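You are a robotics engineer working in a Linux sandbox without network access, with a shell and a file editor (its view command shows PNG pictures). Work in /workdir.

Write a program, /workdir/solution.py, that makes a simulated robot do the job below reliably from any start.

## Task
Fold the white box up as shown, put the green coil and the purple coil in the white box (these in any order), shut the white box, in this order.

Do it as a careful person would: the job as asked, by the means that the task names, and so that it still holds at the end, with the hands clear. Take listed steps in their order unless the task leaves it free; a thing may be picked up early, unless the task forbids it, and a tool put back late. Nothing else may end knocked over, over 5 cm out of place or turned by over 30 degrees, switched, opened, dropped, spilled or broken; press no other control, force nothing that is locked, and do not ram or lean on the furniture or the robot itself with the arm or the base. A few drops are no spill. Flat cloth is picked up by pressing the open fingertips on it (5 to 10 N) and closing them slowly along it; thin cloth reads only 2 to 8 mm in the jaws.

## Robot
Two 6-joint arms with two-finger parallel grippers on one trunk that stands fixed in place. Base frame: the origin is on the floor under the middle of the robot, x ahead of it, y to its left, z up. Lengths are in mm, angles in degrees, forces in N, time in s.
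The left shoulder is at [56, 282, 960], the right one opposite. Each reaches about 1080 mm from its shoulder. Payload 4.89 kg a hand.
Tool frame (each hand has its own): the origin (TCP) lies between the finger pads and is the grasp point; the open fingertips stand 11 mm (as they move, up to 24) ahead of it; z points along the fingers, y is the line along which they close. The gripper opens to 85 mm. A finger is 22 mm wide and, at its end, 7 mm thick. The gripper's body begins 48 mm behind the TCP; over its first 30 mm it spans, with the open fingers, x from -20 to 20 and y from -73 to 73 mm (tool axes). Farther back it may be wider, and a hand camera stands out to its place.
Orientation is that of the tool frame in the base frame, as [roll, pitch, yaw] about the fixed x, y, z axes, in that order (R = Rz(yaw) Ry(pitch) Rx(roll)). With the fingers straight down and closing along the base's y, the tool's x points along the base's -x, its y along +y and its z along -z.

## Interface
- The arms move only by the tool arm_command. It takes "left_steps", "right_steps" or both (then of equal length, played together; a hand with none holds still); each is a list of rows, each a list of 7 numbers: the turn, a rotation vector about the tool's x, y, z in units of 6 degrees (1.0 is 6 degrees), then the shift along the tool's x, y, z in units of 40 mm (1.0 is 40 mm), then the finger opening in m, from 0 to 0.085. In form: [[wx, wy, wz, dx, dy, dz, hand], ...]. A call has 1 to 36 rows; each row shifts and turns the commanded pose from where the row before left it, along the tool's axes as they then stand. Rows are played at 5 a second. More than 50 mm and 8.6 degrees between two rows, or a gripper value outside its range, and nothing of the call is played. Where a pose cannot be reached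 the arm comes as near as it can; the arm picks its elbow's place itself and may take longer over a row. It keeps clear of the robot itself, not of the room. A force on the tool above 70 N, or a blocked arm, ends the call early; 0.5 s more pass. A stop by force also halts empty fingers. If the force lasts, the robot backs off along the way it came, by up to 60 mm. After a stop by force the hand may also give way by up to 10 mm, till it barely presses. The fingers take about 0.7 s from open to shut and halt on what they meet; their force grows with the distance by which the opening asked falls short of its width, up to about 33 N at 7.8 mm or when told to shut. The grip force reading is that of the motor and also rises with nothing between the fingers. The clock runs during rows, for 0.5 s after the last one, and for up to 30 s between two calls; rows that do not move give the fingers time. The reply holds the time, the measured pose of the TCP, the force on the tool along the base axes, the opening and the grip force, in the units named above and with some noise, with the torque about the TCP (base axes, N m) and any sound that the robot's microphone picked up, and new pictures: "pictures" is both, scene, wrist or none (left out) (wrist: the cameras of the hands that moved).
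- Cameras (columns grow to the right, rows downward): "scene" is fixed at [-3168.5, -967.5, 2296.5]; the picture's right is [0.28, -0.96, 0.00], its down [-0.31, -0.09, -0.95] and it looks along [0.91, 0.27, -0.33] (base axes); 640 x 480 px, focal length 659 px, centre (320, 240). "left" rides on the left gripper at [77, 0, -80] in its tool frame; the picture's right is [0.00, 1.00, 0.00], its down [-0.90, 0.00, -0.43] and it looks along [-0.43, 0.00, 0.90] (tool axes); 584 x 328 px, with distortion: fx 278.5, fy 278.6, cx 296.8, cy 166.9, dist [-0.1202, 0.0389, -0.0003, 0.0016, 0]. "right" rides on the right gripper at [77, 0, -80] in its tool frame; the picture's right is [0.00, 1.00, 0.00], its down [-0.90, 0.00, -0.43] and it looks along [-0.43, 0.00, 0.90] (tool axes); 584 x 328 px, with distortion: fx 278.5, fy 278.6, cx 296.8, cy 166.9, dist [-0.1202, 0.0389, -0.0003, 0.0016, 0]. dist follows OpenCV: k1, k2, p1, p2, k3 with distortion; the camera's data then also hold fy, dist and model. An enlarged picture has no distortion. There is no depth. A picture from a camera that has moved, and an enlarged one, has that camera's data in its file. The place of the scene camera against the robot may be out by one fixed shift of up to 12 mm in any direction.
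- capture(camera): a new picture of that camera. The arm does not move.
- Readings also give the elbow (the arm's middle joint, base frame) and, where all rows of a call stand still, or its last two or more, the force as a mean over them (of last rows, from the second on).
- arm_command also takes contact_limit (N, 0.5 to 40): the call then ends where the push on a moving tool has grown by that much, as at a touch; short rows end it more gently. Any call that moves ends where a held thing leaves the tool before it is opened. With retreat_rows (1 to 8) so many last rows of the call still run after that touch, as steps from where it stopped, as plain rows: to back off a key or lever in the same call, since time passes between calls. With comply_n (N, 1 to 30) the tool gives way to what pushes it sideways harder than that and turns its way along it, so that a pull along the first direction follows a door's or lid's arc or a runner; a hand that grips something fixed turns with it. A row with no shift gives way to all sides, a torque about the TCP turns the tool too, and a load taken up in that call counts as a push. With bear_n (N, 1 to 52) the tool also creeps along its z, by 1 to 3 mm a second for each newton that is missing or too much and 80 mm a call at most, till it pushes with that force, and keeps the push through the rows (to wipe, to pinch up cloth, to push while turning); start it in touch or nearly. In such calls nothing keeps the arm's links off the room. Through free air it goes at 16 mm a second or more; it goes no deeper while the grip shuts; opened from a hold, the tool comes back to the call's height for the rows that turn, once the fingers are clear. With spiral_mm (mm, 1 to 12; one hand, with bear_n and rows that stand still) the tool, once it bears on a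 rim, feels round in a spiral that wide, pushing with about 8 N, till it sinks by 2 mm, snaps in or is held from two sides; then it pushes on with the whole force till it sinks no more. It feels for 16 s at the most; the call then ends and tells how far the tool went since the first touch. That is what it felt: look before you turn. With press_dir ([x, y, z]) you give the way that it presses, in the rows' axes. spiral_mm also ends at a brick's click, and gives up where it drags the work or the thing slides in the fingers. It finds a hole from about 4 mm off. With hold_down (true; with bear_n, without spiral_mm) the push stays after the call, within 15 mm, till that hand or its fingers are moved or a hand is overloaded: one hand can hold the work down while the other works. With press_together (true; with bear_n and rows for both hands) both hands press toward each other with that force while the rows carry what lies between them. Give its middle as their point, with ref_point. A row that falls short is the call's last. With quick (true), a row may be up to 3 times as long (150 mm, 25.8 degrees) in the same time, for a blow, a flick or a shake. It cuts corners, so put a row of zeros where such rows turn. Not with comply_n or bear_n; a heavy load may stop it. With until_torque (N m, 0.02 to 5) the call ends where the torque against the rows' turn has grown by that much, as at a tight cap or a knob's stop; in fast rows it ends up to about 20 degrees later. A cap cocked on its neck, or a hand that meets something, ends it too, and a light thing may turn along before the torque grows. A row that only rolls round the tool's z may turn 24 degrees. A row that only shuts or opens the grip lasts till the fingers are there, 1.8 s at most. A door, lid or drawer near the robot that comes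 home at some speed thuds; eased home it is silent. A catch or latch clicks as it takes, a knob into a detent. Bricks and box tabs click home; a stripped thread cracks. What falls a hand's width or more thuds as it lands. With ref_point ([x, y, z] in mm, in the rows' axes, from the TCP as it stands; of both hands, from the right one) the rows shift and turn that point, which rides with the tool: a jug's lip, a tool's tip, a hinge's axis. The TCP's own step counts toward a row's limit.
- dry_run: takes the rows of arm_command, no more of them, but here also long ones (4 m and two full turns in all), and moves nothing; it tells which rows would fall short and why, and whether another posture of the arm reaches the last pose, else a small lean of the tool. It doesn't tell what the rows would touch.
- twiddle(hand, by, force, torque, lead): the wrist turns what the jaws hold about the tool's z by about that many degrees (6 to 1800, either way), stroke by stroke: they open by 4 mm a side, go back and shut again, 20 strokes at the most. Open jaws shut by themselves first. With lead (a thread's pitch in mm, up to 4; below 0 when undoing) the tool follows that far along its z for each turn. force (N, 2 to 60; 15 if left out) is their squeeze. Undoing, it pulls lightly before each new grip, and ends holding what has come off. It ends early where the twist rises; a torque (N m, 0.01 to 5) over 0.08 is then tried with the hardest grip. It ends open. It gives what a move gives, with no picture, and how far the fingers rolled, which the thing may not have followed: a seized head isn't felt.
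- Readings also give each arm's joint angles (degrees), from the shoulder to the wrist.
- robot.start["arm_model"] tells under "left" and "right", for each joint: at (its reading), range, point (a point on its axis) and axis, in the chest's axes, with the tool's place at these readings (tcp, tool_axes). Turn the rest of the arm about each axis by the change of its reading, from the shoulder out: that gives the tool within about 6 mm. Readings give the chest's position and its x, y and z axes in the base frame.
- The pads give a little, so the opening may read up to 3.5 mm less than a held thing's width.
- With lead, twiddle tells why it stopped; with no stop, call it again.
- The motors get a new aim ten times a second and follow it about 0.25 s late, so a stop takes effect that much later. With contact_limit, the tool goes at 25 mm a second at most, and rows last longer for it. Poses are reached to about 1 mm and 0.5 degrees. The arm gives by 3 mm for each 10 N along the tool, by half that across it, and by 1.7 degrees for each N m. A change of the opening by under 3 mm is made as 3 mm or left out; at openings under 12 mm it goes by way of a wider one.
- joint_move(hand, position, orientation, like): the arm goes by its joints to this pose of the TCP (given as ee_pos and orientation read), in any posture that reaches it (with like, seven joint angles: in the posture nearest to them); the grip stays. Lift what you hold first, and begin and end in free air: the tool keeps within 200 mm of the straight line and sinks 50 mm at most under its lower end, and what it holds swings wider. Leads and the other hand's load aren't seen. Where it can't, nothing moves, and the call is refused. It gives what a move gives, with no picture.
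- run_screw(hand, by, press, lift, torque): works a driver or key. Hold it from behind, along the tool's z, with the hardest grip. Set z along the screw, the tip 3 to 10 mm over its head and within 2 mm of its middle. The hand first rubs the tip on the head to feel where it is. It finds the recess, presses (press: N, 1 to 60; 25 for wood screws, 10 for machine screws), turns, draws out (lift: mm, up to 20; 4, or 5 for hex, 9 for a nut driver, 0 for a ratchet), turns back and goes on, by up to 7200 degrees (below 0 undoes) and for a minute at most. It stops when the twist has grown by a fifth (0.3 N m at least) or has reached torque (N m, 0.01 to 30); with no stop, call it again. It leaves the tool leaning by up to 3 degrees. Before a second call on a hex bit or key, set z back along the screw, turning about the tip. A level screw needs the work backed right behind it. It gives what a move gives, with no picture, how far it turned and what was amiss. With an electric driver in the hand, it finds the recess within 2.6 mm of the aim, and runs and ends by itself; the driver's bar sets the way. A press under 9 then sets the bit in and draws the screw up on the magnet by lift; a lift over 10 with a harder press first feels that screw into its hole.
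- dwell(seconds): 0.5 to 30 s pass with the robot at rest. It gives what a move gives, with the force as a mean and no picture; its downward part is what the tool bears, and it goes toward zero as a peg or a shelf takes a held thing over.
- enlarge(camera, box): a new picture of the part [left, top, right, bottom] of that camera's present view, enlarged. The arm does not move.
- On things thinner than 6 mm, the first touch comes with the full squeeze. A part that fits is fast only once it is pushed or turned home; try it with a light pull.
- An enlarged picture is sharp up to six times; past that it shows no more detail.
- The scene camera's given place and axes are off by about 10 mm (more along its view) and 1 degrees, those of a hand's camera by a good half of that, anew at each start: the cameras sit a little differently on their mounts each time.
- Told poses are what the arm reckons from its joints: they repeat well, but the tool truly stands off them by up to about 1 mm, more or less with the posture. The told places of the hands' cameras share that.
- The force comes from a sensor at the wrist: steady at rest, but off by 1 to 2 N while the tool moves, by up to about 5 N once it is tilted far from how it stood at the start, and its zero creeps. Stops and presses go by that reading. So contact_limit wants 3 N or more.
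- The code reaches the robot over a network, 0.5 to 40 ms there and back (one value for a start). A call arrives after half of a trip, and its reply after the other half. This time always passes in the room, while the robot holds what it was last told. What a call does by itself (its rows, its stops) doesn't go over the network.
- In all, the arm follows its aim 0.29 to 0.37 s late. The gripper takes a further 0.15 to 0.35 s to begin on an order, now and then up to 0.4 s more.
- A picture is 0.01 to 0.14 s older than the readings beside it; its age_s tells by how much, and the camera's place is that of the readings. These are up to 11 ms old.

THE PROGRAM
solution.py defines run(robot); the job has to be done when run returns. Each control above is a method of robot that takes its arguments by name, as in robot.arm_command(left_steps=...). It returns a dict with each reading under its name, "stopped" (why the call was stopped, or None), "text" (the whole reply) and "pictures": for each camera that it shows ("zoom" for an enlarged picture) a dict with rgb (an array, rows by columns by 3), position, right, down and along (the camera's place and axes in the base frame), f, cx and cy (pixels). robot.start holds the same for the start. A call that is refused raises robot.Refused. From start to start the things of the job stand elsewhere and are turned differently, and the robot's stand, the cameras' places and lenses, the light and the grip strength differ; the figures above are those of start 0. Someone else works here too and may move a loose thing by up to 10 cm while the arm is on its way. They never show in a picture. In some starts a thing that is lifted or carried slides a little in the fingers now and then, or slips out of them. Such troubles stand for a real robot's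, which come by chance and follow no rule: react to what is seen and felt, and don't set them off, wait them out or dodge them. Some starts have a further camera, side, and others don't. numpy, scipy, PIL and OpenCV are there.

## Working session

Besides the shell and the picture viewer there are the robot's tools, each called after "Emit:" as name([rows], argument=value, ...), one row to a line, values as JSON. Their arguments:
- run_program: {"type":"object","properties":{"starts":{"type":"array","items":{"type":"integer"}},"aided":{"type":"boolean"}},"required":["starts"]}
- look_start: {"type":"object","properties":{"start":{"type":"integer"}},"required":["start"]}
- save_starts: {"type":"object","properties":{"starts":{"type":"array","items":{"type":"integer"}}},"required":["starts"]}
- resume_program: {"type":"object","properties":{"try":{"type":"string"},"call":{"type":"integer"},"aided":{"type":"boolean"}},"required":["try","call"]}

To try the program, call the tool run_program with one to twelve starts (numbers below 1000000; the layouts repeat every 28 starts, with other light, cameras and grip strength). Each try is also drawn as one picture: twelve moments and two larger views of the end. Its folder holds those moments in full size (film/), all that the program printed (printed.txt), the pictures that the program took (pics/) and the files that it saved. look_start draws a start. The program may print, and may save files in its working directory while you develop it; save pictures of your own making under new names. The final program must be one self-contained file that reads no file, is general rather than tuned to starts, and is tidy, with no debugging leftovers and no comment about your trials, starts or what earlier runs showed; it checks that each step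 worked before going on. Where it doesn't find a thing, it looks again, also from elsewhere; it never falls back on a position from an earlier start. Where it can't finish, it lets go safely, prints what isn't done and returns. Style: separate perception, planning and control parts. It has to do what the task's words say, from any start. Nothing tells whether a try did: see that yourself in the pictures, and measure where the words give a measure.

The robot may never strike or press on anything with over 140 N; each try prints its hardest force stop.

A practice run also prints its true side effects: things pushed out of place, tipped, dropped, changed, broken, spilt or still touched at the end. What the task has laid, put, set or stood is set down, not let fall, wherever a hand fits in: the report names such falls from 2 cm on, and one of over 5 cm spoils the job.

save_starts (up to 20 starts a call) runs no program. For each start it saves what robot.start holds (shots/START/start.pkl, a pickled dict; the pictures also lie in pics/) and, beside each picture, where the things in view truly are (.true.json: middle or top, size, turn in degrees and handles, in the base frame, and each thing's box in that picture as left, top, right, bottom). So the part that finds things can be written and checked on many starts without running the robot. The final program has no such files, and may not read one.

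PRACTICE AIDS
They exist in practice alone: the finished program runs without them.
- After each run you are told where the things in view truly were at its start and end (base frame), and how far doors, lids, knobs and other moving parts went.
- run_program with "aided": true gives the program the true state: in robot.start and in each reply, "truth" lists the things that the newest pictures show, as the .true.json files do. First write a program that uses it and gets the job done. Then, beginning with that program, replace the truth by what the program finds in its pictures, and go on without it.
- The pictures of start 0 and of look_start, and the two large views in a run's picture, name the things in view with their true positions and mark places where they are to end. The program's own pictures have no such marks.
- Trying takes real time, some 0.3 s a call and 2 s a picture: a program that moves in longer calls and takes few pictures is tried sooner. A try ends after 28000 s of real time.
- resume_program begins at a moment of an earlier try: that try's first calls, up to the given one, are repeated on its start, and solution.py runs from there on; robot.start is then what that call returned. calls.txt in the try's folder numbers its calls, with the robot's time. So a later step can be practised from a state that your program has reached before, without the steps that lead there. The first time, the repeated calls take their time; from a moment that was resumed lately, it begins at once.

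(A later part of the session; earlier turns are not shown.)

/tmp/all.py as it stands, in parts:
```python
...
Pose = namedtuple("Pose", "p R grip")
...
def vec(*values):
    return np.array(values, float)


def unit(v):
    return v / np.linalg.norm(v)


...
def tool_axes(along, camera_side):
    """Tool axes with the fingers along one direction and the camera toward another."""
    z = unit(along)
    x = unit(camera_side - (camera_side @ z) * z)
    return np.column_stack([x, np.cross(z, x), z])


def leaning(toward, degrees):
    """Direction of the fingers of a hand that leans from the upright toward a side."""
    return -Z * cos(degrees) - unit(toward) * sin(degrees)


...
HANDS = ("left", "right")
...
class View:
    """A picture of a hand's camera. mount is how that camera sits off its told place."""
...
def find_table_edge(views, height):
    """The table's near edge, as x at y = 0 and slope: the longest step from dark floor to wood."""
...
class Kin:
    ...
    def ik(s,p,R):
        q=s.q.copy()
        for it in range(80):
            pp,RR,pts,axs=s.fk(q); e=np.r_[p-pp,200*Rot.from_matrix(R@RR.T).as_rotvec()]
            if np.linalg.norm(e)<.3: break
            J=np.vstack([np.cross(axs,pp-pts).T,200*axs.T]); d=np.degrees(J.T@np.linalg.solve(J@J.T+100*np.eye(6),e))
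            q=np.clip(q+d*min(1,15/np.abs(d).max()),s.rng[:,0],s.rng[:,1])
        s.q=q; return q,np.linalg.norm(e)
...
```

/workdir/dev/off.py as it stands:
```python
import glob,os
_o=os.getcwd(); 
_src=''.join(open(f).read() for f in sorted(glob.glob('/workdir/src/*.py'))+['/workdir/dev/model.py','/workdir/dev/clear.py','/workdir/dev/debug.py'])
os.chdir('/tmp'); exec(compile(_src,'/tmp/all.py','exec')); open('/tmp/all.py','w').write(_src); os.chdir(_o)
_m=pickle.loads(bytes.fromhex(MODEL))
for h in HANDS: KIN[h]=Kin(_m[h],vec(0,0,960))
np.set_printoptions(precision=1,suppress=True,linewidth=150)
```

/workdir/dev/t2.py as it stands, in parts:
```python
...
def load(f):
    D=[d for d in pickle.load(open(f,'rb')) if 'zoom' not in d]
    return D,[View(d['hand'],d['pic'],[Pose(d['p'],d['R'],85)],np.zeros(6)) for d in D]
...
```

```bash
cd /workdir && for r in 023 024 025 026 027 028 029 030 031 032 033 034 036; do echo "### $r";  awk '/^def run/{f=1} f' runs/${r}_*/solution.py | cut -c1-200 | tail -n +3 | head -12; head -3 runs/${r}_*/calls.txt | cut -c1-100 >/dev/null; cut -c1-125 runs/${r}_*/log.txt | sed 's/ls9. rs9. lfe.. rfe.. lbe.. rbe.. //' | tail -14; done | head -230
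```

```text
### 023
    R=frame(-Z,s.V); at=s.P(0,-74,58+24.5)
    s.mv(h,[(at+40*Z,R,0),(at+5*Z,R,0)],tag='hover ',hold=3); b.look()
    for n in (4,10,20,35,50):
        s.mv(h,b.cmd[h]+(0,),tag='press',bear_n=n,hold=10); b.look()
    s.up(h,110); b.look()
hover  t=255 R p[672.0, 5.4, 826.8] e[0.3, -0.6, -0.7] F[0.3, 0.3, 0.2] o0.0 | oF[-1.5, -0.4, 19.5] 
  LOOK  673,80,742 y-1 t0 fw88 wt46 iw95
press t=258 R p[671.8, 4.9, 821.5] e[0.0, 0.0, 0.0] F[0.2, -1.4, 3.7] o0.0 | oF[-1.0, -0.2, 19.4] 
  LOOK  673,80,741 y-1 t0 fw87 wt45 iw91
press t=261 R p[672.1, 5.0, 821.2] e[0.0, 0.0, 0.0] F[-2.1, -3.3, 10.8] o0.0 | oF[-0.9, 0.3, 19.1] 
  LOOK  673,81,741 y-1 t0 fw87 wt46 iw89
press t=264 R p[672.4, 5.3, 821.0] e[0.0, 0.0, 0.0] F[-4.8, -5.2, 20.7] o0.0 | oF[-0.9, -0.9, 20.1] 
  LOOK  673,81,741 y-1 t0 fw87 wt51 iw83
press t=267 R p[672.5, 6.3, 818.9] e[0.0, 0.0, 0.0] F[-6.6, -2.5, 33.8] o0.0 | oF[-0.8, -0.9, 19.8] 
  LOOK  673,81,741 y-1 t0 fw87 wt71 iw66
press t=270 R p[672.6, 6.8, 818.2] e[0.0, 0.0, 0.0] F[-11.3, -5.2, 50.6] o0.0 | oF[-0.4, -0.6, 19.3] 
  LOOK  673,81,741 y-1 t0 fw87 wt82 iw59
up t=271 R p[672.3, 5.7, 825.1] e[-0.3, -1.1, -24.9] F[0.3, -0.2, -0.3] o0.0 | oF[-1.1, -0.6, 21.1] 
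  LOOK  673,81,742 y-1 t0 fw87 wt79 iw61
### 024
    j.roll(h,again=True); b.look()
behind t=274 R p[672.3, 9.9, 790.1] e[0.5, -0.4, 1.1] F[-0.5, -3.5, 0.6] o40.5 | oF[-1.6, 0.1, 19.6] 
roll150 t=275 R p[671.9, 9.8, 788.2] e[0.0, 0.0, 0.0] F[0.5, -2.5, -0.5] o27.1 | oF[-1.1, 1.4, 19.3] stopped in row 7 (right 
roll150 t=278 R p[670.7, 9.3, 787.7] e[-1.1, -0.1, 0.2] F[1.5, -0.8, -0.3] o26.9 | oF[-1.0, 0.5, 19.4] 
  LOOK  674,81,742 y-2 t0 ls92 rs92 lbe86 rbe85 fw88 wt67 iw81
roll165 t=280 R p[671.0, 8.6, 787.0] e[-0.7, -0.2, 0.7] F[1.2, -0.6, -0.3] o18.4 | oF[-1.2, 0.2, 19.4] 
  LOOK  674,81,742 y-1 t0 ls92 rs92 lbe86 rbe85 fw88 wt66 iw97
roll176 t=282 R p[670.7, 8.5, 786.2] e[-1.0, 0.3, 0.5] F[1.4, 0.1, 1.1] o13.1 | oF[-1.1, 0.1, 19.1] 
  LOOK  674,81,741 y-2 t0 ls92 rs92 lbe86 rbe85 fw90 wt66 iw107
squeeze t=284 R p[671.0, 7.7, 786.5] e[-0.7, -0.2, 1.0] F[1.4, -1.2, 0.5] o9.2 | oF[-1.0, 0.3, 19.2] 
  LOOK  674,81,742 y-2 t0 ls92 rs92 lbe86 rbe85 fw90 wt67 iw113
open t=286 R p[671.2, 7.7, 786.1] e[-0.5, -0.2, 0.6] F[0.4, 0.1, 0.3] o30.4 | oF[-0.9, 0.3, 19.0] 
  LOOK  674,81,741 y-2 t0 ls92 rs92 lbe86 rbe85 fw89 wt65 iw102
up t=288 R p[670.5, 8.0, 890.3] e[-0.7, 0.3, 0.3] F[0.0, -0.3, -0.2] o30.4 | oF[-0.8, 0.2, 18.5] 
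  LOOK  674,81,741 y-2 t0 ls92 rs92 lbe86 rbe85 fw89 wt63 iw98
### 025
    c=robot.start['pictures']['scene']; al=A(*c['along']); rt=A(*c['right']); dn=A(*c['down']); P=A(*c['position'])
    p=P+al*640+dn*90+rt*60
    for k,(R,g) in enumerate(((frame(dn,rt),0),(frame(dn,al),0),(frame(dn,rt),85))):
        if k!=1 and R[:,0]@al>0: R=R@rot(Z,180)
        if k==1 and R[:,0]@rt>0: R=R@rot(Z,180)
        j.mv('right',(p,R,g),hold=4,tag='show')
        c=robot.capture(camera='scene')['pictures']['scene']
        q=p-dn*120-A(*c['position']); z=q@A(*c['along']); u=c['cx']+c['f']*(q@A(*c['right']))/z; v=c['cy']+c['f']*(q@A(*c['down']))/z
        e=robot.enlarge(camera='scene',box=[int(u-80),int(v-95),int(u+80),int(v+95)])['pictures']['zoom']
        im=np.ascontiguousarray(e['rgb'][:,:,::-1]); im=np.clip(255*(im/255.)**.6,0,255).astype(np.uint8)
        pp,RR=b.pose('right'); lat=RR[:,1] if k!=1 else RR[:,0]
        def pr(x):
show t=3 R p[464.7, -142.0, 1047.7] e[0.1, 0.3, 0.2] F[0.2, -2.1, 1.1] o0.0 | oF[0.0, 0.0, -0.2] 
show t=8 R p[464.8, -142.0, 1047.7] e[0.2, 0.3, 0.2] F[0.2, -2.0, 0.8] o0.0 | oF[0.1, 0.0, -0.1] 
show t=13 R p[465.0, -142.1, 1047.6] e[0.4, 0.2, 0.1] F[-0.2, -1.9, 0.6] o84.9 | oF[0.3, 0.0, -0.1] 
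### 026
    R=frame(-Z,s.U); R=R if R[:,0]@s.V<0 else frame(-Z,-s.U)
    at=s.P(0,-74,58+24.5)
    s.mv(h,[(at+40*Z,R,0),(at+5*Z,R,0)],tag='hover ',hold=3)
    s.mv(h,b.cmd[h]+(0,),tag='press',bear_n=25,hold=8,hold_down=True); b.look()
    h='left'; s.up(h,130); b.look()
    t=np.radians(52); R=frame(-Z*np.cos(t)-s.V*np.sin(t),s.V); T=R@A(0,0,24.5)
    s.mv(h,[(s.P(0,30,110)-T,R,0),(s.P(0,-35,30)-T,R,0),(s.P(0,-42,20)-T,R,0)],tag='hover '); b.look()
    for v in (-52,-60,-66):
        s.mv(h,(s.P(0,v,20)-T,R,0),tag='push',step=3,hold=2); b.look()
    P=b.cmd[h]
    for n in (35,50):
        b.go(right=b.cmd['right']+(0,),tag='press',bear_n=n,hold=8,hold_down=True); b.look()
   !! gap 12 miss 0 press
press t=311 R p[673.2, 7.0, 817.8] e[0.0, 0.0, 0.0] F[-7.1, -5.9, 35.7] o0.0 | oF[2.8, 11.9, -3.4] 
  LOOK  675,78,742 y-1 t0 ls91 rs91 lbe84 rbe84 fw89 wt89 iw74
   !! gap 12 miss 0 press
press t=313 R p[673.3, 6.9, 817.7] e[0.0, 0.0, 0.0] F[-10.9, -8.1, 49.8] o0.0 | oF[3.7, 11.6, -3.5] 
  LOOK  675,78,741 y-1 t0 ls91 rs91 lbe84 rbe84 fw89 wt89 iw74
   !! gap 3 miss 0 push
push t=315 L p[674.1, 39.2, 773.7] e[1.9, 8.9, -1.4] F[3.1, 21.6, -2.0] o0.0 | oF[-10.4, -8.3, 49.9] 
  LOOK  675,78,742 y-1 t0 ls91 rs91 lbe84 rbe84 fw89 wt89 iw74
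   !! gap 17 miss 0 back
back t=317 L p[675.1, 129.9, 864.8] e[-0.6, -0.4, -0.3] F[1.5, -0.9, -1.9] o0.0 | oF[-10.2, -7.6, 49.9] 
  LOOK  675,78,741 y-1 t0 ls91 rs89 lbe84 rbe84 fw89 wt90 iw72
up t=318 R p[672.8, 7.2, 845.5] e[-0.6, 0.1, -24.5] F[0.2, -0.2, -0.2] o0.0 | oF[0.8, -1.0, -1.7] 
  LOOK  676,79,742 y-1 t0 ls90 rs87 lbe84 rbe84 fw52 wt52 iw65
### 027
    def pose(lean,u,w,g):
        t=np.radians(lean); R=frame(-Z*np.cos(t)+s.U*np.sin(t),s.V); return (s.P(u,-73.2,w)-R@A(0,0,24.5),R,g)
    s.mv(h,[pose(0,0,24,13),pose(45,20,32,13)],tag='lean',hold=2); b.look()
    s.mv(h,pose(45,20,28,10),tag='pinch',hold=4); b.look()
    R=b.cmd[h][1]
    for n in (8,20,35,50):
        s.mv(h,b.cmd[h]+(10,),tag='press',bear_n=n,hold=10,press_dir=[float(x) for x in R.T@-Z]); b.look()
    s.mv(h,b.cmd[h]+(30,),tag='open',hold=5); b.look()
    s.up(h,130); b.look()
    s.up('left',130); b.look()
  LOOK  674,80,741 y-1 t0 fw90 wt55 iw122
press t=256 R p[673.8, 7.8, 779.4] e[0.0, 0.0, 0.0] F[-0.7, 5.1, -0.5] o10.8 | oF[-1.5, 1.5, 20.1] stopped in row 3 (right ha
press t=259 R p[674.2, 7.0, 770.2] e[0.0, 0.0, 0.0] F[-2.8, 2.1, 19.5] o10.3 | oF[-0.9, -1.1, 18.9] 
  LOOK  674,80,741 y-1 t0 fw90 wt58 iw120
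press t=262 R p[673.8, 7.0, 768.5] e[0.0, 0.0, 0.0] F[-2.7, 1.1, 34.2] o10.3 | oF[-0.8, -0.9, 18.6] 
  LOOK  674,80,741 y-1 t0 fw90 wt70 iw109
press t=265 R p[673.7, 7.0, 768.0] e[0.0, 0.0, 0.0] F[-2.1, -1.0, 51.3] o10.3 | oF[-0.8, -1.1, 19.3] 
  LOOK  674,80,741 y-1 t0 fw90 wt70 iw109
open t=269 R p[673.1, 6.7, 769.3] e[-0.6, -0.3, 1.3] F[-0.7, 0.6, 2.5] o29.9 | oF[-1.3, -0.5, 20.4] 
  LOOK  674,80,741 y-1 t0 fw90 wt61 iw107
up t=270 R p[670.9, 7.6, 845.0] e[-2.2, 0.9, -25.0] F[-0.8, 2.2, 0.6] o29.9 | oF[-1.3, 0.0, 20.3] 
  LOOK  674,80,743 y-1 t1 fw90 wt58 iw105
up t=272 L p[673.1, 156.7, 860.3] e[-1.2, 0.5, -9.7] F[0.5, 0.3, 0.0] o77.5 | oF[-0.8, 2.3, 0.6] 
  LOOK  674,80,742 y-1 t0 ls90 rs87 lfe87 rfe85 lbe84 rbe83 fw52 wt38 iw72
### 028
    def pose(lean,u,w,g):
        t=np.radians(lean); R=frame(-Z*np.cos(t)+s.U*np.sin(t),s.V); return (s.P(u,-73.2,w)-R@A(0,0,24.5),R,g)
    s.mv(h,[pose(0,0,24,13),pose(52,20,34,13)],tag='lean',hold=2); b.look()
    s.mv(h,pose(52,20,26,10),tag='pinch',hold=4); b.look()
    R=b.cmd[h][1]
    for n in (8,20,35,50):
        s.mv(h,b.cmd[h]+(10,),tag='press',bear_n=n,hold=10,press_dir=[float(x) for x in R.T@-Z]); b.look()
    s.mv(h,b.cmd[h]+(30,),tag='open',hold=5); b.look()
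    s.up(h,130); b.look()
    s.up('left',130); b.look()
  LOOK  674,80,741 y-1 t0 ls92 rs92 lfe90 lbe84 rbe84 fw90 wt55 iw122
press t=256 R p[671.9, 7.3, 777.0] e[0.0, 0.0, 0.0] F[0.1, 3.8, 0.3] o10.8 | oF[-1.1, -0.6, 19.4] stopped in row 3 (right han
press t=259 R p[672.1, 7.2, 775.7] e[0.0, 0.0, 0.0] F[-2.3, 1.4, 21.4] o10.3 | oF[-0.6, -0.8, 18.9] 
  LOOK  674,80,741 y-1 t0 ls92 rs92 lfe90 lbe84 rbe84 fw90 wt58 iw119
press t=262 R p[672.0, 7.1, 773.9] e[0.0, 0.0, 0.0] F[-4.6, 0.9, 33.8] o10.3 | oF[-0.9, -1.3, 19.7] 
  LOOK  674,80,741 y-1 t0 ls92 rs92 lfe90 lbe84 rbe84 fw90 wt70 iw109
press t=265 R p[671.9, 7.1, 773.3] e[0.0, 0.0, 0.0] F[-3.6, -0.1, 48.6] o10.3 | oF[-0.6, -1.0, 19.4] 
  LOOK  674,80,741 y-1 t0 ls92 rs92 lfe90 lbe84 rbe84 fw90 wt70 iw108
open t=268 R p[671.1, 6.7, 773.9] e[-0.8, -0.4, 0.6] F[-1.0, 1.1, 2.2] o29.9 | oF[-1.4, -0.5, 20.8] 
  LOOK  674,80,741 y-1 t0 ls92 rs92 lfe90 lbe84 rbe84 fw90 wt64 iw107
up t=270 R p[672.8, 6.4, 846.9] e[1.7, -0.3, -23.1] F[-0.8, 2.6, 0.9] o29.9 | oF[-1.6, 0.1, 20.9] 
  LOOK  674,80,742 y-1 t0 ls92 rs92 lfe90 lbe84 rbe84 fw90 wt59 iw106
up t=272 L p[673.3, 156.5, 860.0] e[-1.1, 0.2, -10.0] F[0.3, 0.2, 0.1] o77.5 | oF[-1.1, 2.5, 1.0] 
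  LOOK  674,80,742 y-1 t0 ls90 rs87 lfe87 lbe84 rbe83 fw52 wt39 iw72
### 029
    def pose(lean,u,w,g):
        t=np.radians(lean); R=frame(-Z*np.cos(t)+s.U*np.sin(t),s.V); return (s.P(u,-73.2,w)-R@A(0,0,24.5),R,g)
    s.mv(h,[pose(0,0,24,13),pose(50,20,30,13)],tag='lean',hold=2)
    R=b.cmd[h][1]; pd=[float(x) for x in R.T@-Z]
    s.mv(h,pose(50,20,16,13),tag='down',hold=2,step=3); b.look()
    s.mv(h,b.cmd[h]+(0,),tag='pinch',hold=6); b.look()
    for n in (20,35,50):
        s.mv(h,b.cmd[h]+(0,),tag='press',bear_n=n,hold=10,press_dir=pd); b.look()
    p=b.cmd[h][0]
    for dv in (-2,-4,2):
        s.mv(h,(p+s.V*dv,R,0),tag='wig',bear_n=45,hold=5,press_dir=pd); b.look()
    s.mv(h,b.cmd[h]+(30,),tag='open',hold=5); b.look()
press t=264 R p[672.8, 7.0, 774.2] e[0.0, 0.0, 0.0] F[-1.4, -0.9, 49.7] o9.2 | oF[-0.7, -1.0, 19.4] 
  LOOK  673,80,741 y-1 t0 ls92 rs92 lfe90 lbe84 rbe84 fw90 wt62 iw118
wig t=266 R p[672.9, 7.0, 774.1] e[0.0, 0.0, 0.0] F[-2.4, 5.9, 44.2] o9.2 | oF[-0.8, -1.4, 19.4] 
  LOOK  673,80,741 y-1 t0 ls92 rs92 lfe90 lbe84 rbe84 fw90 wt63 iw117
wig t=268 R p[672.9, 6.8, 774.0] e[0.0, 0.0, 0.0] F[1.3, 17.4, 45.2] o9.2 | oF[-0.9, -1.4, 19.9] 
  LOOK  673,80,741 y-1 t0 ls92 rs92 lfe90 lbe84 rbe84 fw90 wt64 iw115
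wig t=270 R p[672.9, 6.7, 773.7] e[0.0, 0.0, 0.0] F[-0.8, 11.5, 43.3] o9.2 | oF[-0.9, -1.3, 19.7] 
  LOOK  673,80,741 y-1 t0 ls92 rs92 lfe90 lbe84 rbe84 fw90 wt66 iw114
open t=274 R p[672.7, 6.3, 774.6] e[-0.2, -0.4, 0.9] F[0.1, 1.4, 4.2] o29.9 | oF[-1.5, -0.8, 20.9] 
  LOOK  673,80,741 y-1 t0 ls92 rs92 lfe90 lbe84 rbe84 fw90 wt60 iw108
up t=275 R p[673.5, 3.5, 847.3] e[0.8, -2.8, -22.7] F[-0.7, 2.1, 1.0] o29.9 | oF[-1.5, 0.1, 20.3] 
  LOOK  673,80,743 y-1 t1 ls92 rs92 lfe90 lbe85 rbe84 fw90 wt56 iw109
up t=277 L p[673.3, 156.8, 860.5] e[-0.9, 0.4, -9.5] F[0.4, 0.5, 0.3] o77.5 | oF[-0.9, 2.3, 0.9] 
  LOOK  673,80,742 y-1 t0 ls90 rs87 lfe87 lbe83 rbe83 fw52 wt37 iw72
### 030
    def pose(lean,u,w,g):
        t=np.radians(lean); R=frame(-Z*np.cos(t)+s.U*np.sin(t),s.V); return (s.P(u,-73.2,w)-R@A(0,0,24.5),R,g)
    s.mv(h,[pose(0,0,24,13),pose(50,20,30,13)],tag='lean',hold=2)
    R=b.cmd[h][1]; pd=[float(x) for x in R.T@-Z]
    s.mv(h,pose(50,20,16,13),tag='down',hold=2,step=3)
    s.mv(h,b.cmd[h]+(13,),tag='press',bear_n=45,hold=10,press_dir=pd); b.look()
    for g in (0,14,0,14,0,30):
        s.mv(h,b.cmd[h]+(g,),tag='press',bear_n=45,hold=8,press_dir=pd); b.look()
    s.up(h,130); b.look()
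    s.up('left',130); b.look()
press t=262 R p[672.4, 7.6, 771.1] e[0.0, 0.0, 0.0] F[-0.1, 4.6, 44.6] o14.5 | oF[-1.2, -0.8, 19.5] 
  LOOK  673,80,741 y-1 t0 ls92 rs92 lfe90 lbe84 rbe84 fw90 wt73 iw106
press t=264 R p[672.4, 7.0, 771.1] e[0.0, 0.0, 0.0] F[0.4, 2.2, 44.0] o9.2 | oF[-1.1, -0.8, 19.7] 
  LOOK  673,80,741 y-1 t0 ls92 rs92 lfe90 lbe84 rbe84 fw90 wt72 iw108
press t=267 R p[672.5, 7.3, 771.2] e[0.0, 0.0, 0.0] F[0.1, 4.6, 44.9] o14.5 | oF[-1.2, -0.7, 19.6] 
  LOOK  673,80,741 y-1 t0 ls92 rs92 lfe90 lbe84 rbe84 fw90 wt73 iw106
press t=270 R p[672.5, 6.9, 771.2] e[0.0, 0.0, 0.0] F[-0.2, 2.0, 43.2] o9.2 | oF[-1.3, -0.4, 19.7] 
  LOOK  673,80,741 y-1 t0 ls92 rs92 lfe90 lbe84 rbe84 fw90 wt73 iw108
press t=273 R p[672.4, 7.5, 770.9] e[0.0, 0.0, 0.0] F[-0.7, 2.8, 44.6] o29.9 | oF[-1.3, -0.7, 19.6] 
  LOOK  673,80,741 y-1 t0 ls92 rs92 lfe90 lbe84 rbe84 fw90 wt73 iw106
up t=275 R p[669.7, 7.9, 848.7] e[-2.7, 0.4, -21.3] F[-0.9, 2.2, 0.8] o29.9 | oF[-1.7, 0.0, 20.4] 
  LOOK  673,80,742 y-1 t0 ls92 rs92 lfe90 lbe84 rbe84 fw90 wt71 iw108
up t=277 L p[673.1, 156.8, 860.4] e[-0.9, 0.5, -9.6] F[0.1, 0.2, 0.1] o77.3 | oF[-1.1, 2.0, 1.0] 
  LOOK  673,80,742 y-1 t0 ls92 rs92 lfe90 lbe84 rbe83 fw90 wt70 iw109
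### 031
    log(list(b.r.keys()))
    R=b.cmd[h][1]; pd=[float(x) for x in R.T@-Z]
    s.mv(h,b.cmd[h]+(14,),tag='press',bear_n=52,hold=20,press_dir=pd); b.look()
    log(b.r['text'][:900])
    robot.dwell(seconds=10); b.look()
    p=b.cmd[h][0]
    for d in (18,22,26,29,31):
        s.mv(h,(p-d*Z,R,14),tag='deeper',hold=6,step=4); b.look()
        if b.force(h)[2]>63: break
    s.mv(h,(p,R,30),tag='back',hold=2)
    s.up(h,130); b.look()
    log(json.dumps([(k,t.get('centre'),t.get('now')) for k,t in b.th.items()]))
deeper t=288 R p[671.8, 6.8, 770.1] e[0.0, 0.0, 0.0] F[-3.3, 1.2, 5.9] o14.0 | oF[-1.6, -0.3, 8.1] stopped in row 5 (right ha
  LOOK  674,80,741 y-1 t0 ls92 rs92 lfe90 lbe84 rbe83 fw90 wt72 iw107
deeper t=291 R p[673.4, 8.5, 768.9] e[1.2, 1.1, 20.2] F[-1.4, -0.3, 47.1] o14.0 | oF[-0.1, 0.4, 5.8]  click, click
  LOOK  674,80,741 y-1 t0 ls92 rs92 lfe90 lbe84 rbe83 fw90 wt94 iw86
deeper t=293 R p[673.4, 8.3, 768.6] e[1.2, 0.9, 23.9] F[-3.2, -0.6, 55.3] o14.0 | oF[0.0, 0.5, 5.4] 
  LOOK  674,80,741 y-1 t0 ls92 rs92 lfe90 lbe84 rbe83 fw90 wt94 iw86
deeper t=295 R p[673.3, 8.0, 768.5] e[1.1, 0.6, 26.8] F[-2.3, 0.0, 62.4] o14.0 | oF[0.0, 0.8, 5.3] 
  LOOK  674,80,741 y-1 t0 ls92 rs92 lfe90 lbe84 rbe83 fw90 wt94 iw86
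deeper t=297 R p[673.3, 8.0, 768.4] e[1.1, 0.6, 28.7] F[-1.4, 0.1, 64.8] o14.0 | oF[0.1, 0.7, 5.4] 
  LOOK  674,80,741 y-1 t0 ls92 rs92 lfe90 lbe84 rbe83 fw90 wt94 iw86
back t=299 R p[674.4, 7.4, 771.8] e[2.2, 0.0, 1.1] F[0.6, -0.4, 5.7] o29.9 | oF[-0.8, 1.0, 7.0] 
up t=301 R p[673.5, 7.9, 868.3] e[-0.9, 0.5, -1.7] F[-0.9, 2.5, 0.5] o30.4 | oF[-0.8, 0.6, 6.9] 
  LOOK  674,80,741 y-1 t0 ls92 rs92 lfe90 lbe84 rbe83 fw90 wt93 iw86
[["white box", [674.0, 80.0, 741.0], null], ["white box inside", null, null], ["coil", [910.0, -164.0, 752.0], null], ["white
### 032
    R=b.cmd[h][1]; pd=[float(x) for x in R.T@-Z]
    for du,dv,g in ((0,-2,14),(0,4,14),(0,-2,14),(2,0,14),(-4,0,14),(2,0,14),(0,0,0),(0,3,0),(0,-6,0)):
        s.mv(h,(b.cmd[h][0]+s.D(du,dv),R,g),tag='wig%d,%d'%(du,dv),bear_n=45,hold=6,press_dir=pd); b.look()
        if 'click' in b.r['text']: break
wig0,-2 t=268 R p[672.3, 7.4, 771.2] e[0.0, 0.0, 0.0] F[0.3, 3.2, 43.7] o14.5 | oF[-1.1, -0.7, 19.7] 
  LOOK  673,80,741 y-1 t0 ls91.9 rs91.8 lfe90 lbe84 rbe84 fw89.6 wt73.3 iw105.5
wig2,0 t=270 R p[672.3, 7.6, 771.0] e[0.0, 0.0, 0.0] F[-6.0, 3.8, 43.5] o14.5 | oF[-1.0, -0.8, 19.3] 
  LOOK  673,80,741 y-1 t0 ls91.9 rs91.8 lfe90 lbe84 rbe84 fw89.6 wt73.3 iw105.5
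wig-4,0 t=272 R p[672.1, 7.5, 770.7] e[0.0, 0.0, 0.0] F[4.7, 4.0, 44.5] o14.5 | oF[-1.1, -0.8, 19.6] 
  LOOK  673,80,741 y-1 t0 ls91.9 rs91.8 lfe90 lbe84 rbe84 fw89.6 wt73.3 iw105.5
wig2,0 t=274 R p[672.3, 7.7, 771.1] e[0.0, 0.0, 0.0] F[0.3, 4.3, 45.6] o14.5 | oF[-1.0, -0.5, 19.4] 
  LOOK  673,80,741 y-1 t0 ls91.9 rs91.8 lfe90 lbe84 rbe84 fw89.6 wt73.3 iw105.5
wig0,0 t=277 R p[672.2, 6.9, 771.0] e[0.0, 0.0, 0.0] F[0.3, 2.8, 42.9] o9.7 | oF[-1.2, -0.8, 19.9] 
  LOOK  673,80,741 y-1 t0 ls91.7 rs91.7 lfe90 lbe84 rbe84 fw89.8 wt72.8 iw107.4
wig0,3 t=279 R p[672.3, 6.9, 771.0] e[0.0, 0.0, 0.0] F[-2.4, -6.2, 44.9] o9.2 | oF[-1.0, -0.3, 19.7] 
  LOOK  673,80,741 y-1 t0 ls91.7 rs91.7 lfe90 lbe84 rbe84 fw89.8 wt72.5 iw107.6
wig0,-6 t=281 R p[672.3, 6.8, 771.1] e[0.0, 0.0, 0.0] F[-0.9, 12.4, 43.8] o9.2 | oF[-1.2, -1.3, 19.7] 
  LOOK  673,80,741 y-1 t0 ls91.7 rs91.7 lfe90 lbe84 rbe84 fw89.8 wt72.4 iw107.8
### 033
    R=b.cmd[h][1]; pd=[float(x) for x in R.T@-Z]; p=b.cmd[h][0]
    for k in range(2):
```

```bash
cd /workdir && grep -E "LOOK|fold:|!!" runs/046_start2/log.txt | sed 's/ls9. rs9. lfe.. rfe.. lbe.. rbe.. //' | cut -c1-130 | head -48; python3 - <<'E'
import json,glob
for f in glob.glob('/workdir/shots/2/pics/*left*.true.json'):
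    j=json.load(open(f)); j=j if isinstance(j,list) else j.get('things',j)
    for t in j[:8]: print(json.dumps(t)[:330])
E
cat runs/049_start2/log.txt | cut -c1-130
```

```text
  LOOK  674,80,742 y-1 t0 ls91 rs91 lbe84 rbe83 fw90 wt93 iw86
  LOOK  674,80,742 y-1 t0 ls91 rs91 lbe84 rbe83 fw90 wt93 iw86
fold:260 t=327 L p[681.4,411.7,764.9] e[0.0,0.0,0.0] F[0.3,1.0,1.4] o0.0 | oF[-9.4,-6.7,36.5] stopped in row 6 (left hand): the fo
fold:264 t=329 L p[681.2,404.2,764.8] e[0.0,0.0,0.0] F[-0.6,3.0,1.3] o0.0 | oF[-9.4,-6.2,36.2] stopped in row 7 (left hand): the f
fold:271 t=331 L p[681.2,403.9,765.0] e[0.1,4.3,0.7] F[0.3,12.2,0.7] o0.0 | oF[-9.7,-6.9,36.4]  
fold:271 t=332 L p[681.2,403.8,765.0] e[0.1,5.3,0.8] F[0.0,15.4,2.5] o0.0 | oF[-9.6,-6.9,36.3]  
fold:284 t=338 L p[678.2,346.1,795.0] e[-0.4,0.7,0.6] F[0.9,3.1,1.6] o0.0 | oF[-9.4,-6.6,36.3]  
  LOOK max 674,80,742 y-1 t0 ls91 rs91 lbe84 rbe83 fw90 wt93 iw86 lf121
fold:287 t=349 L p[678.9,373.9,797.4] e[-0.2,0.1,0.3] F[0.4,0.9,0.0] o0.0 | oF[-9.0,-6.4,36.0]  
  LOOK  674,80,742 y-1 t0 ls91 rs91 lbe84 rbe83 fw90 wt93 iw86 lf71
fold:260 t=357 L p[812.2,299.8,765.1] e[0.0,0.0,0.0] F[0.3,1.0,1.5] o0.0 | oF[-8.6,-6.1,35.9] stopped in row 6 (left hand): the fo
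fold:264 t=359 L p[805.6,300.2,765.3] e[0.0,0.0,0.0] F[0.4,0.7,0.4] o0.0 | oF[-8.9,-6.7,36.1] stopped in row 6 (left hand): the fo
fold:271 t=360 L p[804.9,300.7,765.2] e[4.6,0.4,2.8] F[14.5,-0.5,2.7] o0.0 | oF[-9.0,-6.1,36.4]  
fold:284 t=366 L p[730.6,300.7,777.5] e[0.2,-0.3,1.5] F[1.3,0.3,3.7] o0.0 | oF[-8.7,-5.1,35.9]  
  LOOK max 676,80,742 y-1 t0 ls91 rs91 lbe84 rbe83 fw90 wt93 iw86 rlw163 lf71
fold:287 t=377 L p[774.6,300.2,797.3] e[0.1,-0.1,-0.3] F[-0.2,1.0,0.2] o0.0 | oF[-8.7,-4.7,36.5]  
  LOOK  676,80,742 y-1 t0 ls91 rs91 lbe84 rbe83 fw90 wt93 iw86 rlw97 lf71
fold:262 t=384 L p[545.2,304.6,762.3] e[-0.6,0.3,0.8] F[0.4,0.7,0.5] o0.0 | oF[-8.5,-4.5,36.0]  
fold:264 t=385 L p[553.0,304.8,762.7] e[0.0,0.0,0.0] F[-2.0,1.5,1.2] o0.0 | oF[-8.4,-4.3,36.1] stopped in row 6 (left hand): the f
fold:271 t=387 L p[554.2,305.3,762.9] e[-3.2,0.6,-1.4] F[-7.7,2.5,0.2] o0.0 | oF[-6.2,-3.8,35.1]  
fold:271 t=388 L p[556.0,305.9,763.3] e[-3.7,1.2,-1.7] F[-10.1,3.2,0.6] o0.0 | oF[-3.6,-3.3,34.5]  
fold:271 t=390 L p[556.8,306.0,763.6] e[-4.2,1.3,-1.9] F[-11.8,5.3,0.6] o0.0 | oF[-1.9,-3.3,34.0]  
fold:284 t=395 L p[630.8,302.8,777.2] e[-0.4,-0.0,1.2] F[-0.3,0.5,4.0] o0.0 | oF[-0.1,-3.1,34.2]  
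  LOOK max 676,80,742 y-2 t0 ls91 rs91 lbe84 rbe83 fw90 wt93 iw86 llw163 rlw97
fold:287 t=406 L p[586.9,303.8,797.6] e[-0.3,0.2,0.0] F[0.1,0.7,0.4] o0.0 | oF[-0.5,-3.3,34.2]  
  LOOK  676,80,742 y-2 t0 ls91 rs91 lbe84 rbe83 fw90 wt93 iw86 llw97 rlw97 lf71
  LOOK  676,80,742 y-2 t0 ls91 rs91 lbe84 rbe83 fw90 wt93 iw86 llw97 rlw97 lf71
  LOOK  676,80,742 y-2 t0 ls91 rs91 lbe84 rbe83 fw90 wt93 iw88 llw97 rlw97 lf71
  LOOK  676,79,742 y-2 t0 ls90 rs90 fw90 wt92 iw88 llw97 rlw98 lf71
  LOOK  676,80,742 y-2 t0 ls90 rs90 lbe86 rbe86 fw90 wt92 iw88 bw41 llw97 rlw97 lf71
  LOOK  676,80,742 y-2 t0 ls90 rs90 lbe86 rbe86 fw90 wt92 iw88 bw41 llw97 rlw97 lf71
  LOOK  676,80,742 y-2 t0 ls90 rs90 lbe86 rbe86 fw90 wt92 iw88 bw41 llw97 rlw97 lf71
  LOOK  676,79,742 y-2 t0 ls90 rs90 fw90 wt92 iw88 L50 llw97 lf71
  LOOK  676,79,742 y-2 t0 ls90 rs90 fw90 wt92 iw88 L49 llw97 lf71
  LOOK  676,79,742 y-2 t0 ls90 rs90 fw90 wt92 iw88 L49 llw97 lf71
  LOOK  676,79,742 y-2 t0 ls90 rs90 fw90 wt92 iw88 L49 llw97 lf71
  LOOK  676,77,741 y-2 t0 ls90 rs90 fw89 wt91 iw88 L48 llw97 lf71
  LOOK  676,71,741 y-2 t0 ls90 rs90 fw89 wt91 iw88 L64 llw97 lf71
{"name": "white box", "centre": [804.0, 107.0, 741.0], "size": [153.0, 153.0, 3.0], "yaw": -2.0, "tilt": 0, "foot_top_z": [740.0, 743.0], "box": [124, 190, 230, 269]}
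{"name": "coil", "centre": [717.0, -217.0, 752.0], "size": [55.0, 55.0, 25.0], "yaw": 16.0, "tilt": 0, "foot_top_z": [740.0, 765.0]}
{"name": "white box inside", "top": [804.0, 109.0, 743.0], "size": [126.0, 116.0], "yaw": -2.0}
{"name": "coil", "centre": [910.0, -164.0, 752.0], "size": [55.0, 55.0, 25.0], "yaw": 82.0, "tilt": 0, "foot_top_z": [740.0, 765.0], "box": [33, 260, 72, 290]}
{"name": "white box left lid wing", "centre": [720.0, 312.0, 741.0], "handles": [[705.0, 325.0, 741.0]], "moves": "turns", "axis": [0.04, 1.0, 0.0], "pivot": [740.0, 309.0, 741.0], "now": 0.0, "shut_open": [90.0, 0.0], "box": [260, 174, 346, 202]}
{"name": "white box left back ear", "centre": [706.0, 212.0, 741.0], "handles": [[717.0, 234.0, 741.0]], "moves": "turns", "axis": [1.0, -0.04, 0.0], "pivot": [704.0, 184.0, 741.0], "now": 0.0, "shut_open": [90.0, 0.0], "box": [216, 165, 258, 195]}
{"name": "white box left side", "centre": [702.0, 111.0, 741.0], "moves": "turns", "axis": [0.04, 1.0, 0.0], "pivot": [728.0, 110.0, 741.0], "now": -0.0, "shut_open": [90.0, 0.0], "box": [118, 160, 220, 196]}
{"name": "white box lid", "centre": [812.0, 306.0, 741.0], "moves": "turns", "axis": [1.0, -0.04, 0.0], "pivot": [809.0, 234.0, 741.0], "now": 0.0, "shut_open": [90.0, 0.0], "box": [255, 198, 351, 272]}
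  LOOK  676,79,742 y-2 t0 ls90 lfe90 lbe90 fw90 wt92 bw90 L50 llw97 rlw97 lf71
run:437 t=458 L p[676.8,114.7,858.9] e[-0.5,-0.2,0.4] F[0.4,1.0,1.2] o0.0 | oF[-0.8,1.8,1.2]  
  LOOK  676,79,742 y-2 t0 ls90 fw90 wt92 bw90 L51 llw98 rlw97 lf71
run:438 t=461 L p[678.1,146.1,831.6] e[-0.2,-0.1,0.4] F[0.7,1.2,1.7] o81.2 | oF[-1.2,1.4,0.9]  
  LOOK  676,79,742 y-2 t0 ls90 fw90 wt92 bw90 L51 llw98 rlw97 lf71
run:439 t=464 L p[677.6,138.8,816.1] e[-0.5,0.0,0.2] F[1.2,2.5,0.3] o80.7 | oF[-1.0,-0.2,1.0]  
  LOOK  676,79,742 y-2 t0 ls90 fw90 wt92 bw90 L52 llw100 rlw97 lf71
set_grip:208 t=466 R p[626.9,9.0,788.6] e[0.1,1.0,-0.5] F[-1.5,1.3,0.5] o30.4 | oF[1.6,1.4,0.4]  
run:440 t=468 R p[570.4,-89.4,834.1] e[0.8,0.4,0.2] F[-0.8,2.7,1.3] o30.4 | oF[0.8,0.8,-0.6]  
  LOOK  676,77,741 y-3 t0 ls90 fw89 wt91 bw90 L52 llw97 rlw97 lf71
run:443 t=471 R p[671.9,-59.6,777.2] e[0.7,0.1,0.5] F[-1.5,-1.8,-0.2] o0.0 | oF[0.7,0.7,-0.4]  
run:443 t=474 R p[673.2,-23.4,777.1] e[0.8,-0.6,0.4] F[-1.2,-4.0,0.1] o0.0 | oF[1.0,1.5,-1.0]  
  LOOK  676,77,742 y-2 t0 ls90 fw90 wt91 bw90 L52 llw97 rlw97 lf71
run:444 t=475 L p[677.6,133.6,811.0] e[-0.3,-0.3,0.4] F[0.6,1.4,0.2] o74.8 | oF[-1.3,-2.8,-0.4]  
  LOOK  676,77,741 y-2 t0 ls90 fw89 wt91 bw90 L68 llw97 rlw97 lf71
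run:445 t=477 R p[672.2,-25.0,836.6] e[-0.2,-0.2,-0.1] F[-1.1,-2.4,-0.2] o0.0 | oF[0.8,0.7,0.0]  
  LOOK  676,76,741 y-2 t0 ls90 fw89 wt91 bw90 L68 llw97 rlw97 lf71
run:446 t=480 R p[673.5,-4.7,824.3] e[0.4,-0.6,-0.1] F[-1.4,-4.3,-0.5] o0.0 | oF[0.7,2.2,0.2]  
  LOOK  676,80,741 y-2 t0 ls90 fw89 wt91 bw89 L70 llw97 rlw97 lf100
run:447 t=481 R p[673.6,-4.1,817.1] e[0.5,-0.3,-0.1] F[-1.1,-3.5,0.9] o0.0 | oF[0.7,2.5,-1.1]  
  LOOK  676,81,741 y-2 t0 ls90 fw89 wt91 bw89 L73 llw97 rlw97 lf102
run:449 t=482 L p[677.7,132.5,809.8] e[-0.2,0.3,1.3] F[0.0,2.9,2.0] o72.5 | oF[-1.4,-3.7,-1.1]  
  LOOK  676,80,741 y-2 t0 ls90 fw89 wt91 bw89 L76 llw97 rlw97 lf105
run:449 t=485 L p[677.4,130.8,808.1] e[-0.4,0.4,2.3] F[1.4,5.4,5.4] o71.5 | oF[-1.6,-6.1,-2.6]  
  LOOK  677,79,741 y-2 t0 ls90 fw89 wt91 bw87 L83 llw97 rlw97 lf104
run:450 t=487 R p[669.6,-104.4,818.4] e[0.0,0.3,-0.3] F[-0.8,-1.6,-0.9] o0.0 | oF[0.4,1.4,0.1]  
  LOOK  676,76,741 y-2 t0 ls90 fw89 wt91 bw87 L86 llw97 rlw97 lf92
run:452 t=488 L p[678.1,129.2,805.8] e[0.3,-0.5,1.1] F[0.4,0.7,1.2] o70.8 | oF[-0.8,-1.6,-0.4]  
  LOOK  677,76,741 y-2 t0 ls90 fw89 wt91 bw87 L87 llw97 rlw97 lf91
run:452 t=490 L p[677.9,129.0,803.1] e[0.2,0.3,0.1] F[0.2,1.2,0.5] o67.6 | oF[-0.9,-1.6,-0.4]  
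  LOOK  677,76,741 y-2 t0 ls90 fw89 wt91 bw88 L92 llw97 rlw97 lf87
run:452 t=491 L p[678.0,127.6,802.0] e[0.3,0.0,0.5] F[0.1,1.6,1.0] o67.6 | oF[-0.9,-1.6,-0.4]  
  LOOK  677,76,741 y-2 t0 ls90 fw89 wt91 bw88 L94 llw97 rlw97 lf85
  LOOK  677,76,741 y-2 t0 ls90 fw89 wt91 bw88 L94 llw97 rlw97 lf85
run:455 t=503 L p[677.8,127.5,807.0] e[0.1,-0.1,0.5] F[0.3,1.0,-0.4] o67.6 | oF[-0.9,-1.6,-0.5]  
  LOOK  677,76,742 y-2 t0 ls90 fw89 wt91 bw88 L95 llw97 rlw97 lf85
run:455 t=505 L p[677.5,127.5,811.9] e[-0.2,-0.1,0.4] F[0.1,0.9,-0.5] o67.6 | oF[-0.9,-1.6,-0.4]  
  LOOK  677,76,742 y-2 t0 ls90 fw89 wt91 bw88 L95 llw97 rlw97 lf85
run:455 t=506 L p[677.7,127.7,816.9] e[0.0,0.1,0.4] F[-0.0,1.3,-0.6] o67.6 | oF[-0.9,-1.6,-0.4]  
  LOOK  677,76,742 y-2 t0 ls90 fw89 wt91 bw88 L95 llw97 rlw97 lf85
run:456 t=508 L p[677.7,137.6,867.0] e[-0.3,0.1,0.5] F[-0.2,1.3,-0.7] o67.6 | oF[-1.1,-1.8,0.1]  
  LOOK  677,76,742 y-2 t0 ls90 fw89 wt91 bw88 L95 llw97 rlw97 lf85
  LOOK  677,76,742 y-2 t0 ls90 fw89 wt91 bw88 L95 llw97 rlw97 lf85
```

```bash
cd /workdir && cat > dev/t3.py <<'E'
exec(open('/workdir/dev/off.py').read())
def mintilt(h,p):
    base=vec(60,420 if h=='left' else -420,0); out=unit((p-base)*vec(1,1,0))
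    for t in range(0,70,5):
        R=tool_axes(leaning(-out,t),-out); KIN[h].q=KIN[h].q0.copy()
        if KIN[h].ik(vec(p[0],p[1],764),R)[1]<1 and KIN[h].q[2]>15: return t
for s in range(28):
    T=[t for f in glob.glob(f'shots/{s}/pics/*.true.json') for j in [json.load(open(f))] for t in (j if isinstance(j,list) else j.get('things',j))]
    b=[t for t in T if t['name']=='white box'][0]
    C=sorted({tuple(t['centre']) for t in T if t['name']=='coil'})
    d=pickle.load(open(f'shots/{s}/start.pkl','rb'))
    poses=[Pose(vec(*d[x+'_ee_pos']),Rotation.from_euler('xyz',d[x+'_orientation'],degrees=True).as_matrix(),85) for x in HANDS]
    e=find_table_edge([View(h,d['pictures'][h],poses,np.zeros(6)) for h in HANDS],740)[0]
    print(s,'edge',int(e),b['centre'][:2],b['yaw'],[(int(c[0]),int(c[1]),mintilt('right',vec(*c)),mintilt('left',vec(*c))) for c in C],sorted({t['name'] for t in T if not t['name'].startswith(('white','coil'))}))
E
python3 dev/t3.py; grep -h -A3 "DRY" runs/*/log.txt | grep DRY | cut -c1-600
```

```text
0 edge 582 [750.0, 218.0] 6.0 [(665, -67, 0, 0), (980, 9, 30, 25)] []
1 edge 589 [746.0, 245.0] -179.0 [(734, -219, 0, 5), (919, -205, 0, 55)] ['carton']
2 edge 580 [804.0, 107.0] -2.0 [(717, -217, 0, 0), (910, -164, 0, 35)] []
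3 edge 640 [788.0, 172.0] -16.0 [(804, -159, 0, 10), (905, -150, 0, 30)] []
4 edge 592 [803.0, 148.0] 27.0 [(741, -87, 0, 0), (945, -108, 5, 35)] []
5 edge 688 [800.0, 186.0] -12.0 [(769, -176, 0, 5), (962, -113, 10, 40)] []
6 edge 592 [815.0, 204.0] 9.0 [(904, -69, 0, 15), (1010, -76, 25, None)] ['carton']
7 edge 636 [802.0, 69.0] -2.0 [(795, -234, 0, 20), (1017, -202, 20, None)] []
8 edge 642 [793.0, 111.0] 9.0 [(853, -156, 0, 20), (1040, -104, 35, None)] []
9 edge 681 [882.0, 268.0] -2.0 [(747, 49, 0, 0), (853, -15, 0, 0)] []
10 edge 576 [776.0, 121.0] 8.0 [(670, -72, 0, 0), (912, -88, 0, 20)] []
11 edge 589 [758.0, 161.0] 5.0 [(717, -140, 0, 0), (995, 103, None, 20)] ['carton']
12 edge 677 [825.0, 111.0] -14.0 [(928, -156, 0, 40), (1050, -70, 45, None)] []
13 edge 636 [742.0, 197.0] -1.0 [(775, -110, 0, 0), (878, -178, 0, 30)] []
14 edge 644 [821.0, 162.0] 26.0 [(782, -102, 0, 0), (906, -122, 0, 25)] []
15 edge 588 [754.0, 201.0] -7.0 [(686, -129, 0, 0), (785, -89, 0, 0)] []
16 edge 637 [772.0, 167.0] -5.0 [(799, -90, 0, 0), (994, -107, 20, None)] []
17 edge 646 [860.0, 315.0] 5.0 [(823, 16, 0, 0), (934, 74, 25, 10)] []
18 edge 620 [845.0, 276.0] 28.0 [(730, -121, 0, 0), (868, -11, 0, 0)] []
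19 edge 596 [773.0, 176.0] 0.0 [(805, -236, 0, 20), (972, -4, 25, 25)] []
20 edge 644 [849.0, 181.0] -15.0 [(742, -194, 0, 0), (1034, -155, 25, None)] []
21 edge 637 [761.0, 147.0] 1.0 [(790, -116, 0, 0), (916, -33, 5, 15)] []
22 edge 588 [864.0, 292.0] 2.0 [(666, -72, 0, 0), (907, -153, 0, 30)] ['carton']
23 edge 652 [812.0, 223.0] 20.0 [(754, -56, 0, 0), (855, -144, 0, 15)] []
24 edge 585 [731.0, 244.0] 34.0 [(841, 31, 0, 0), (949, -1, 20, 20)] []
25 edge 636 [831.0, 209.0] 42.0 [(707, 47, 0, 0), (817, -114, 0, 5)] []
26 edge 638 [755.0, 78.0] -18.0 [(736, -208, 0, 5), (990, 28, 35, 25)] []
27 edge 588 [820.0, 146.0] -4.0 [(653, 23, 0, 0), (681, -73, 0, 0)] []
DRY  right hand would fall short: row 11 (row 11: joint 3 at its end (1 is at the shoulder); short by 14.0 mm and 1.0 degrees; another posture of the arm reaches the last pose)
DRY  every row is in reach
```

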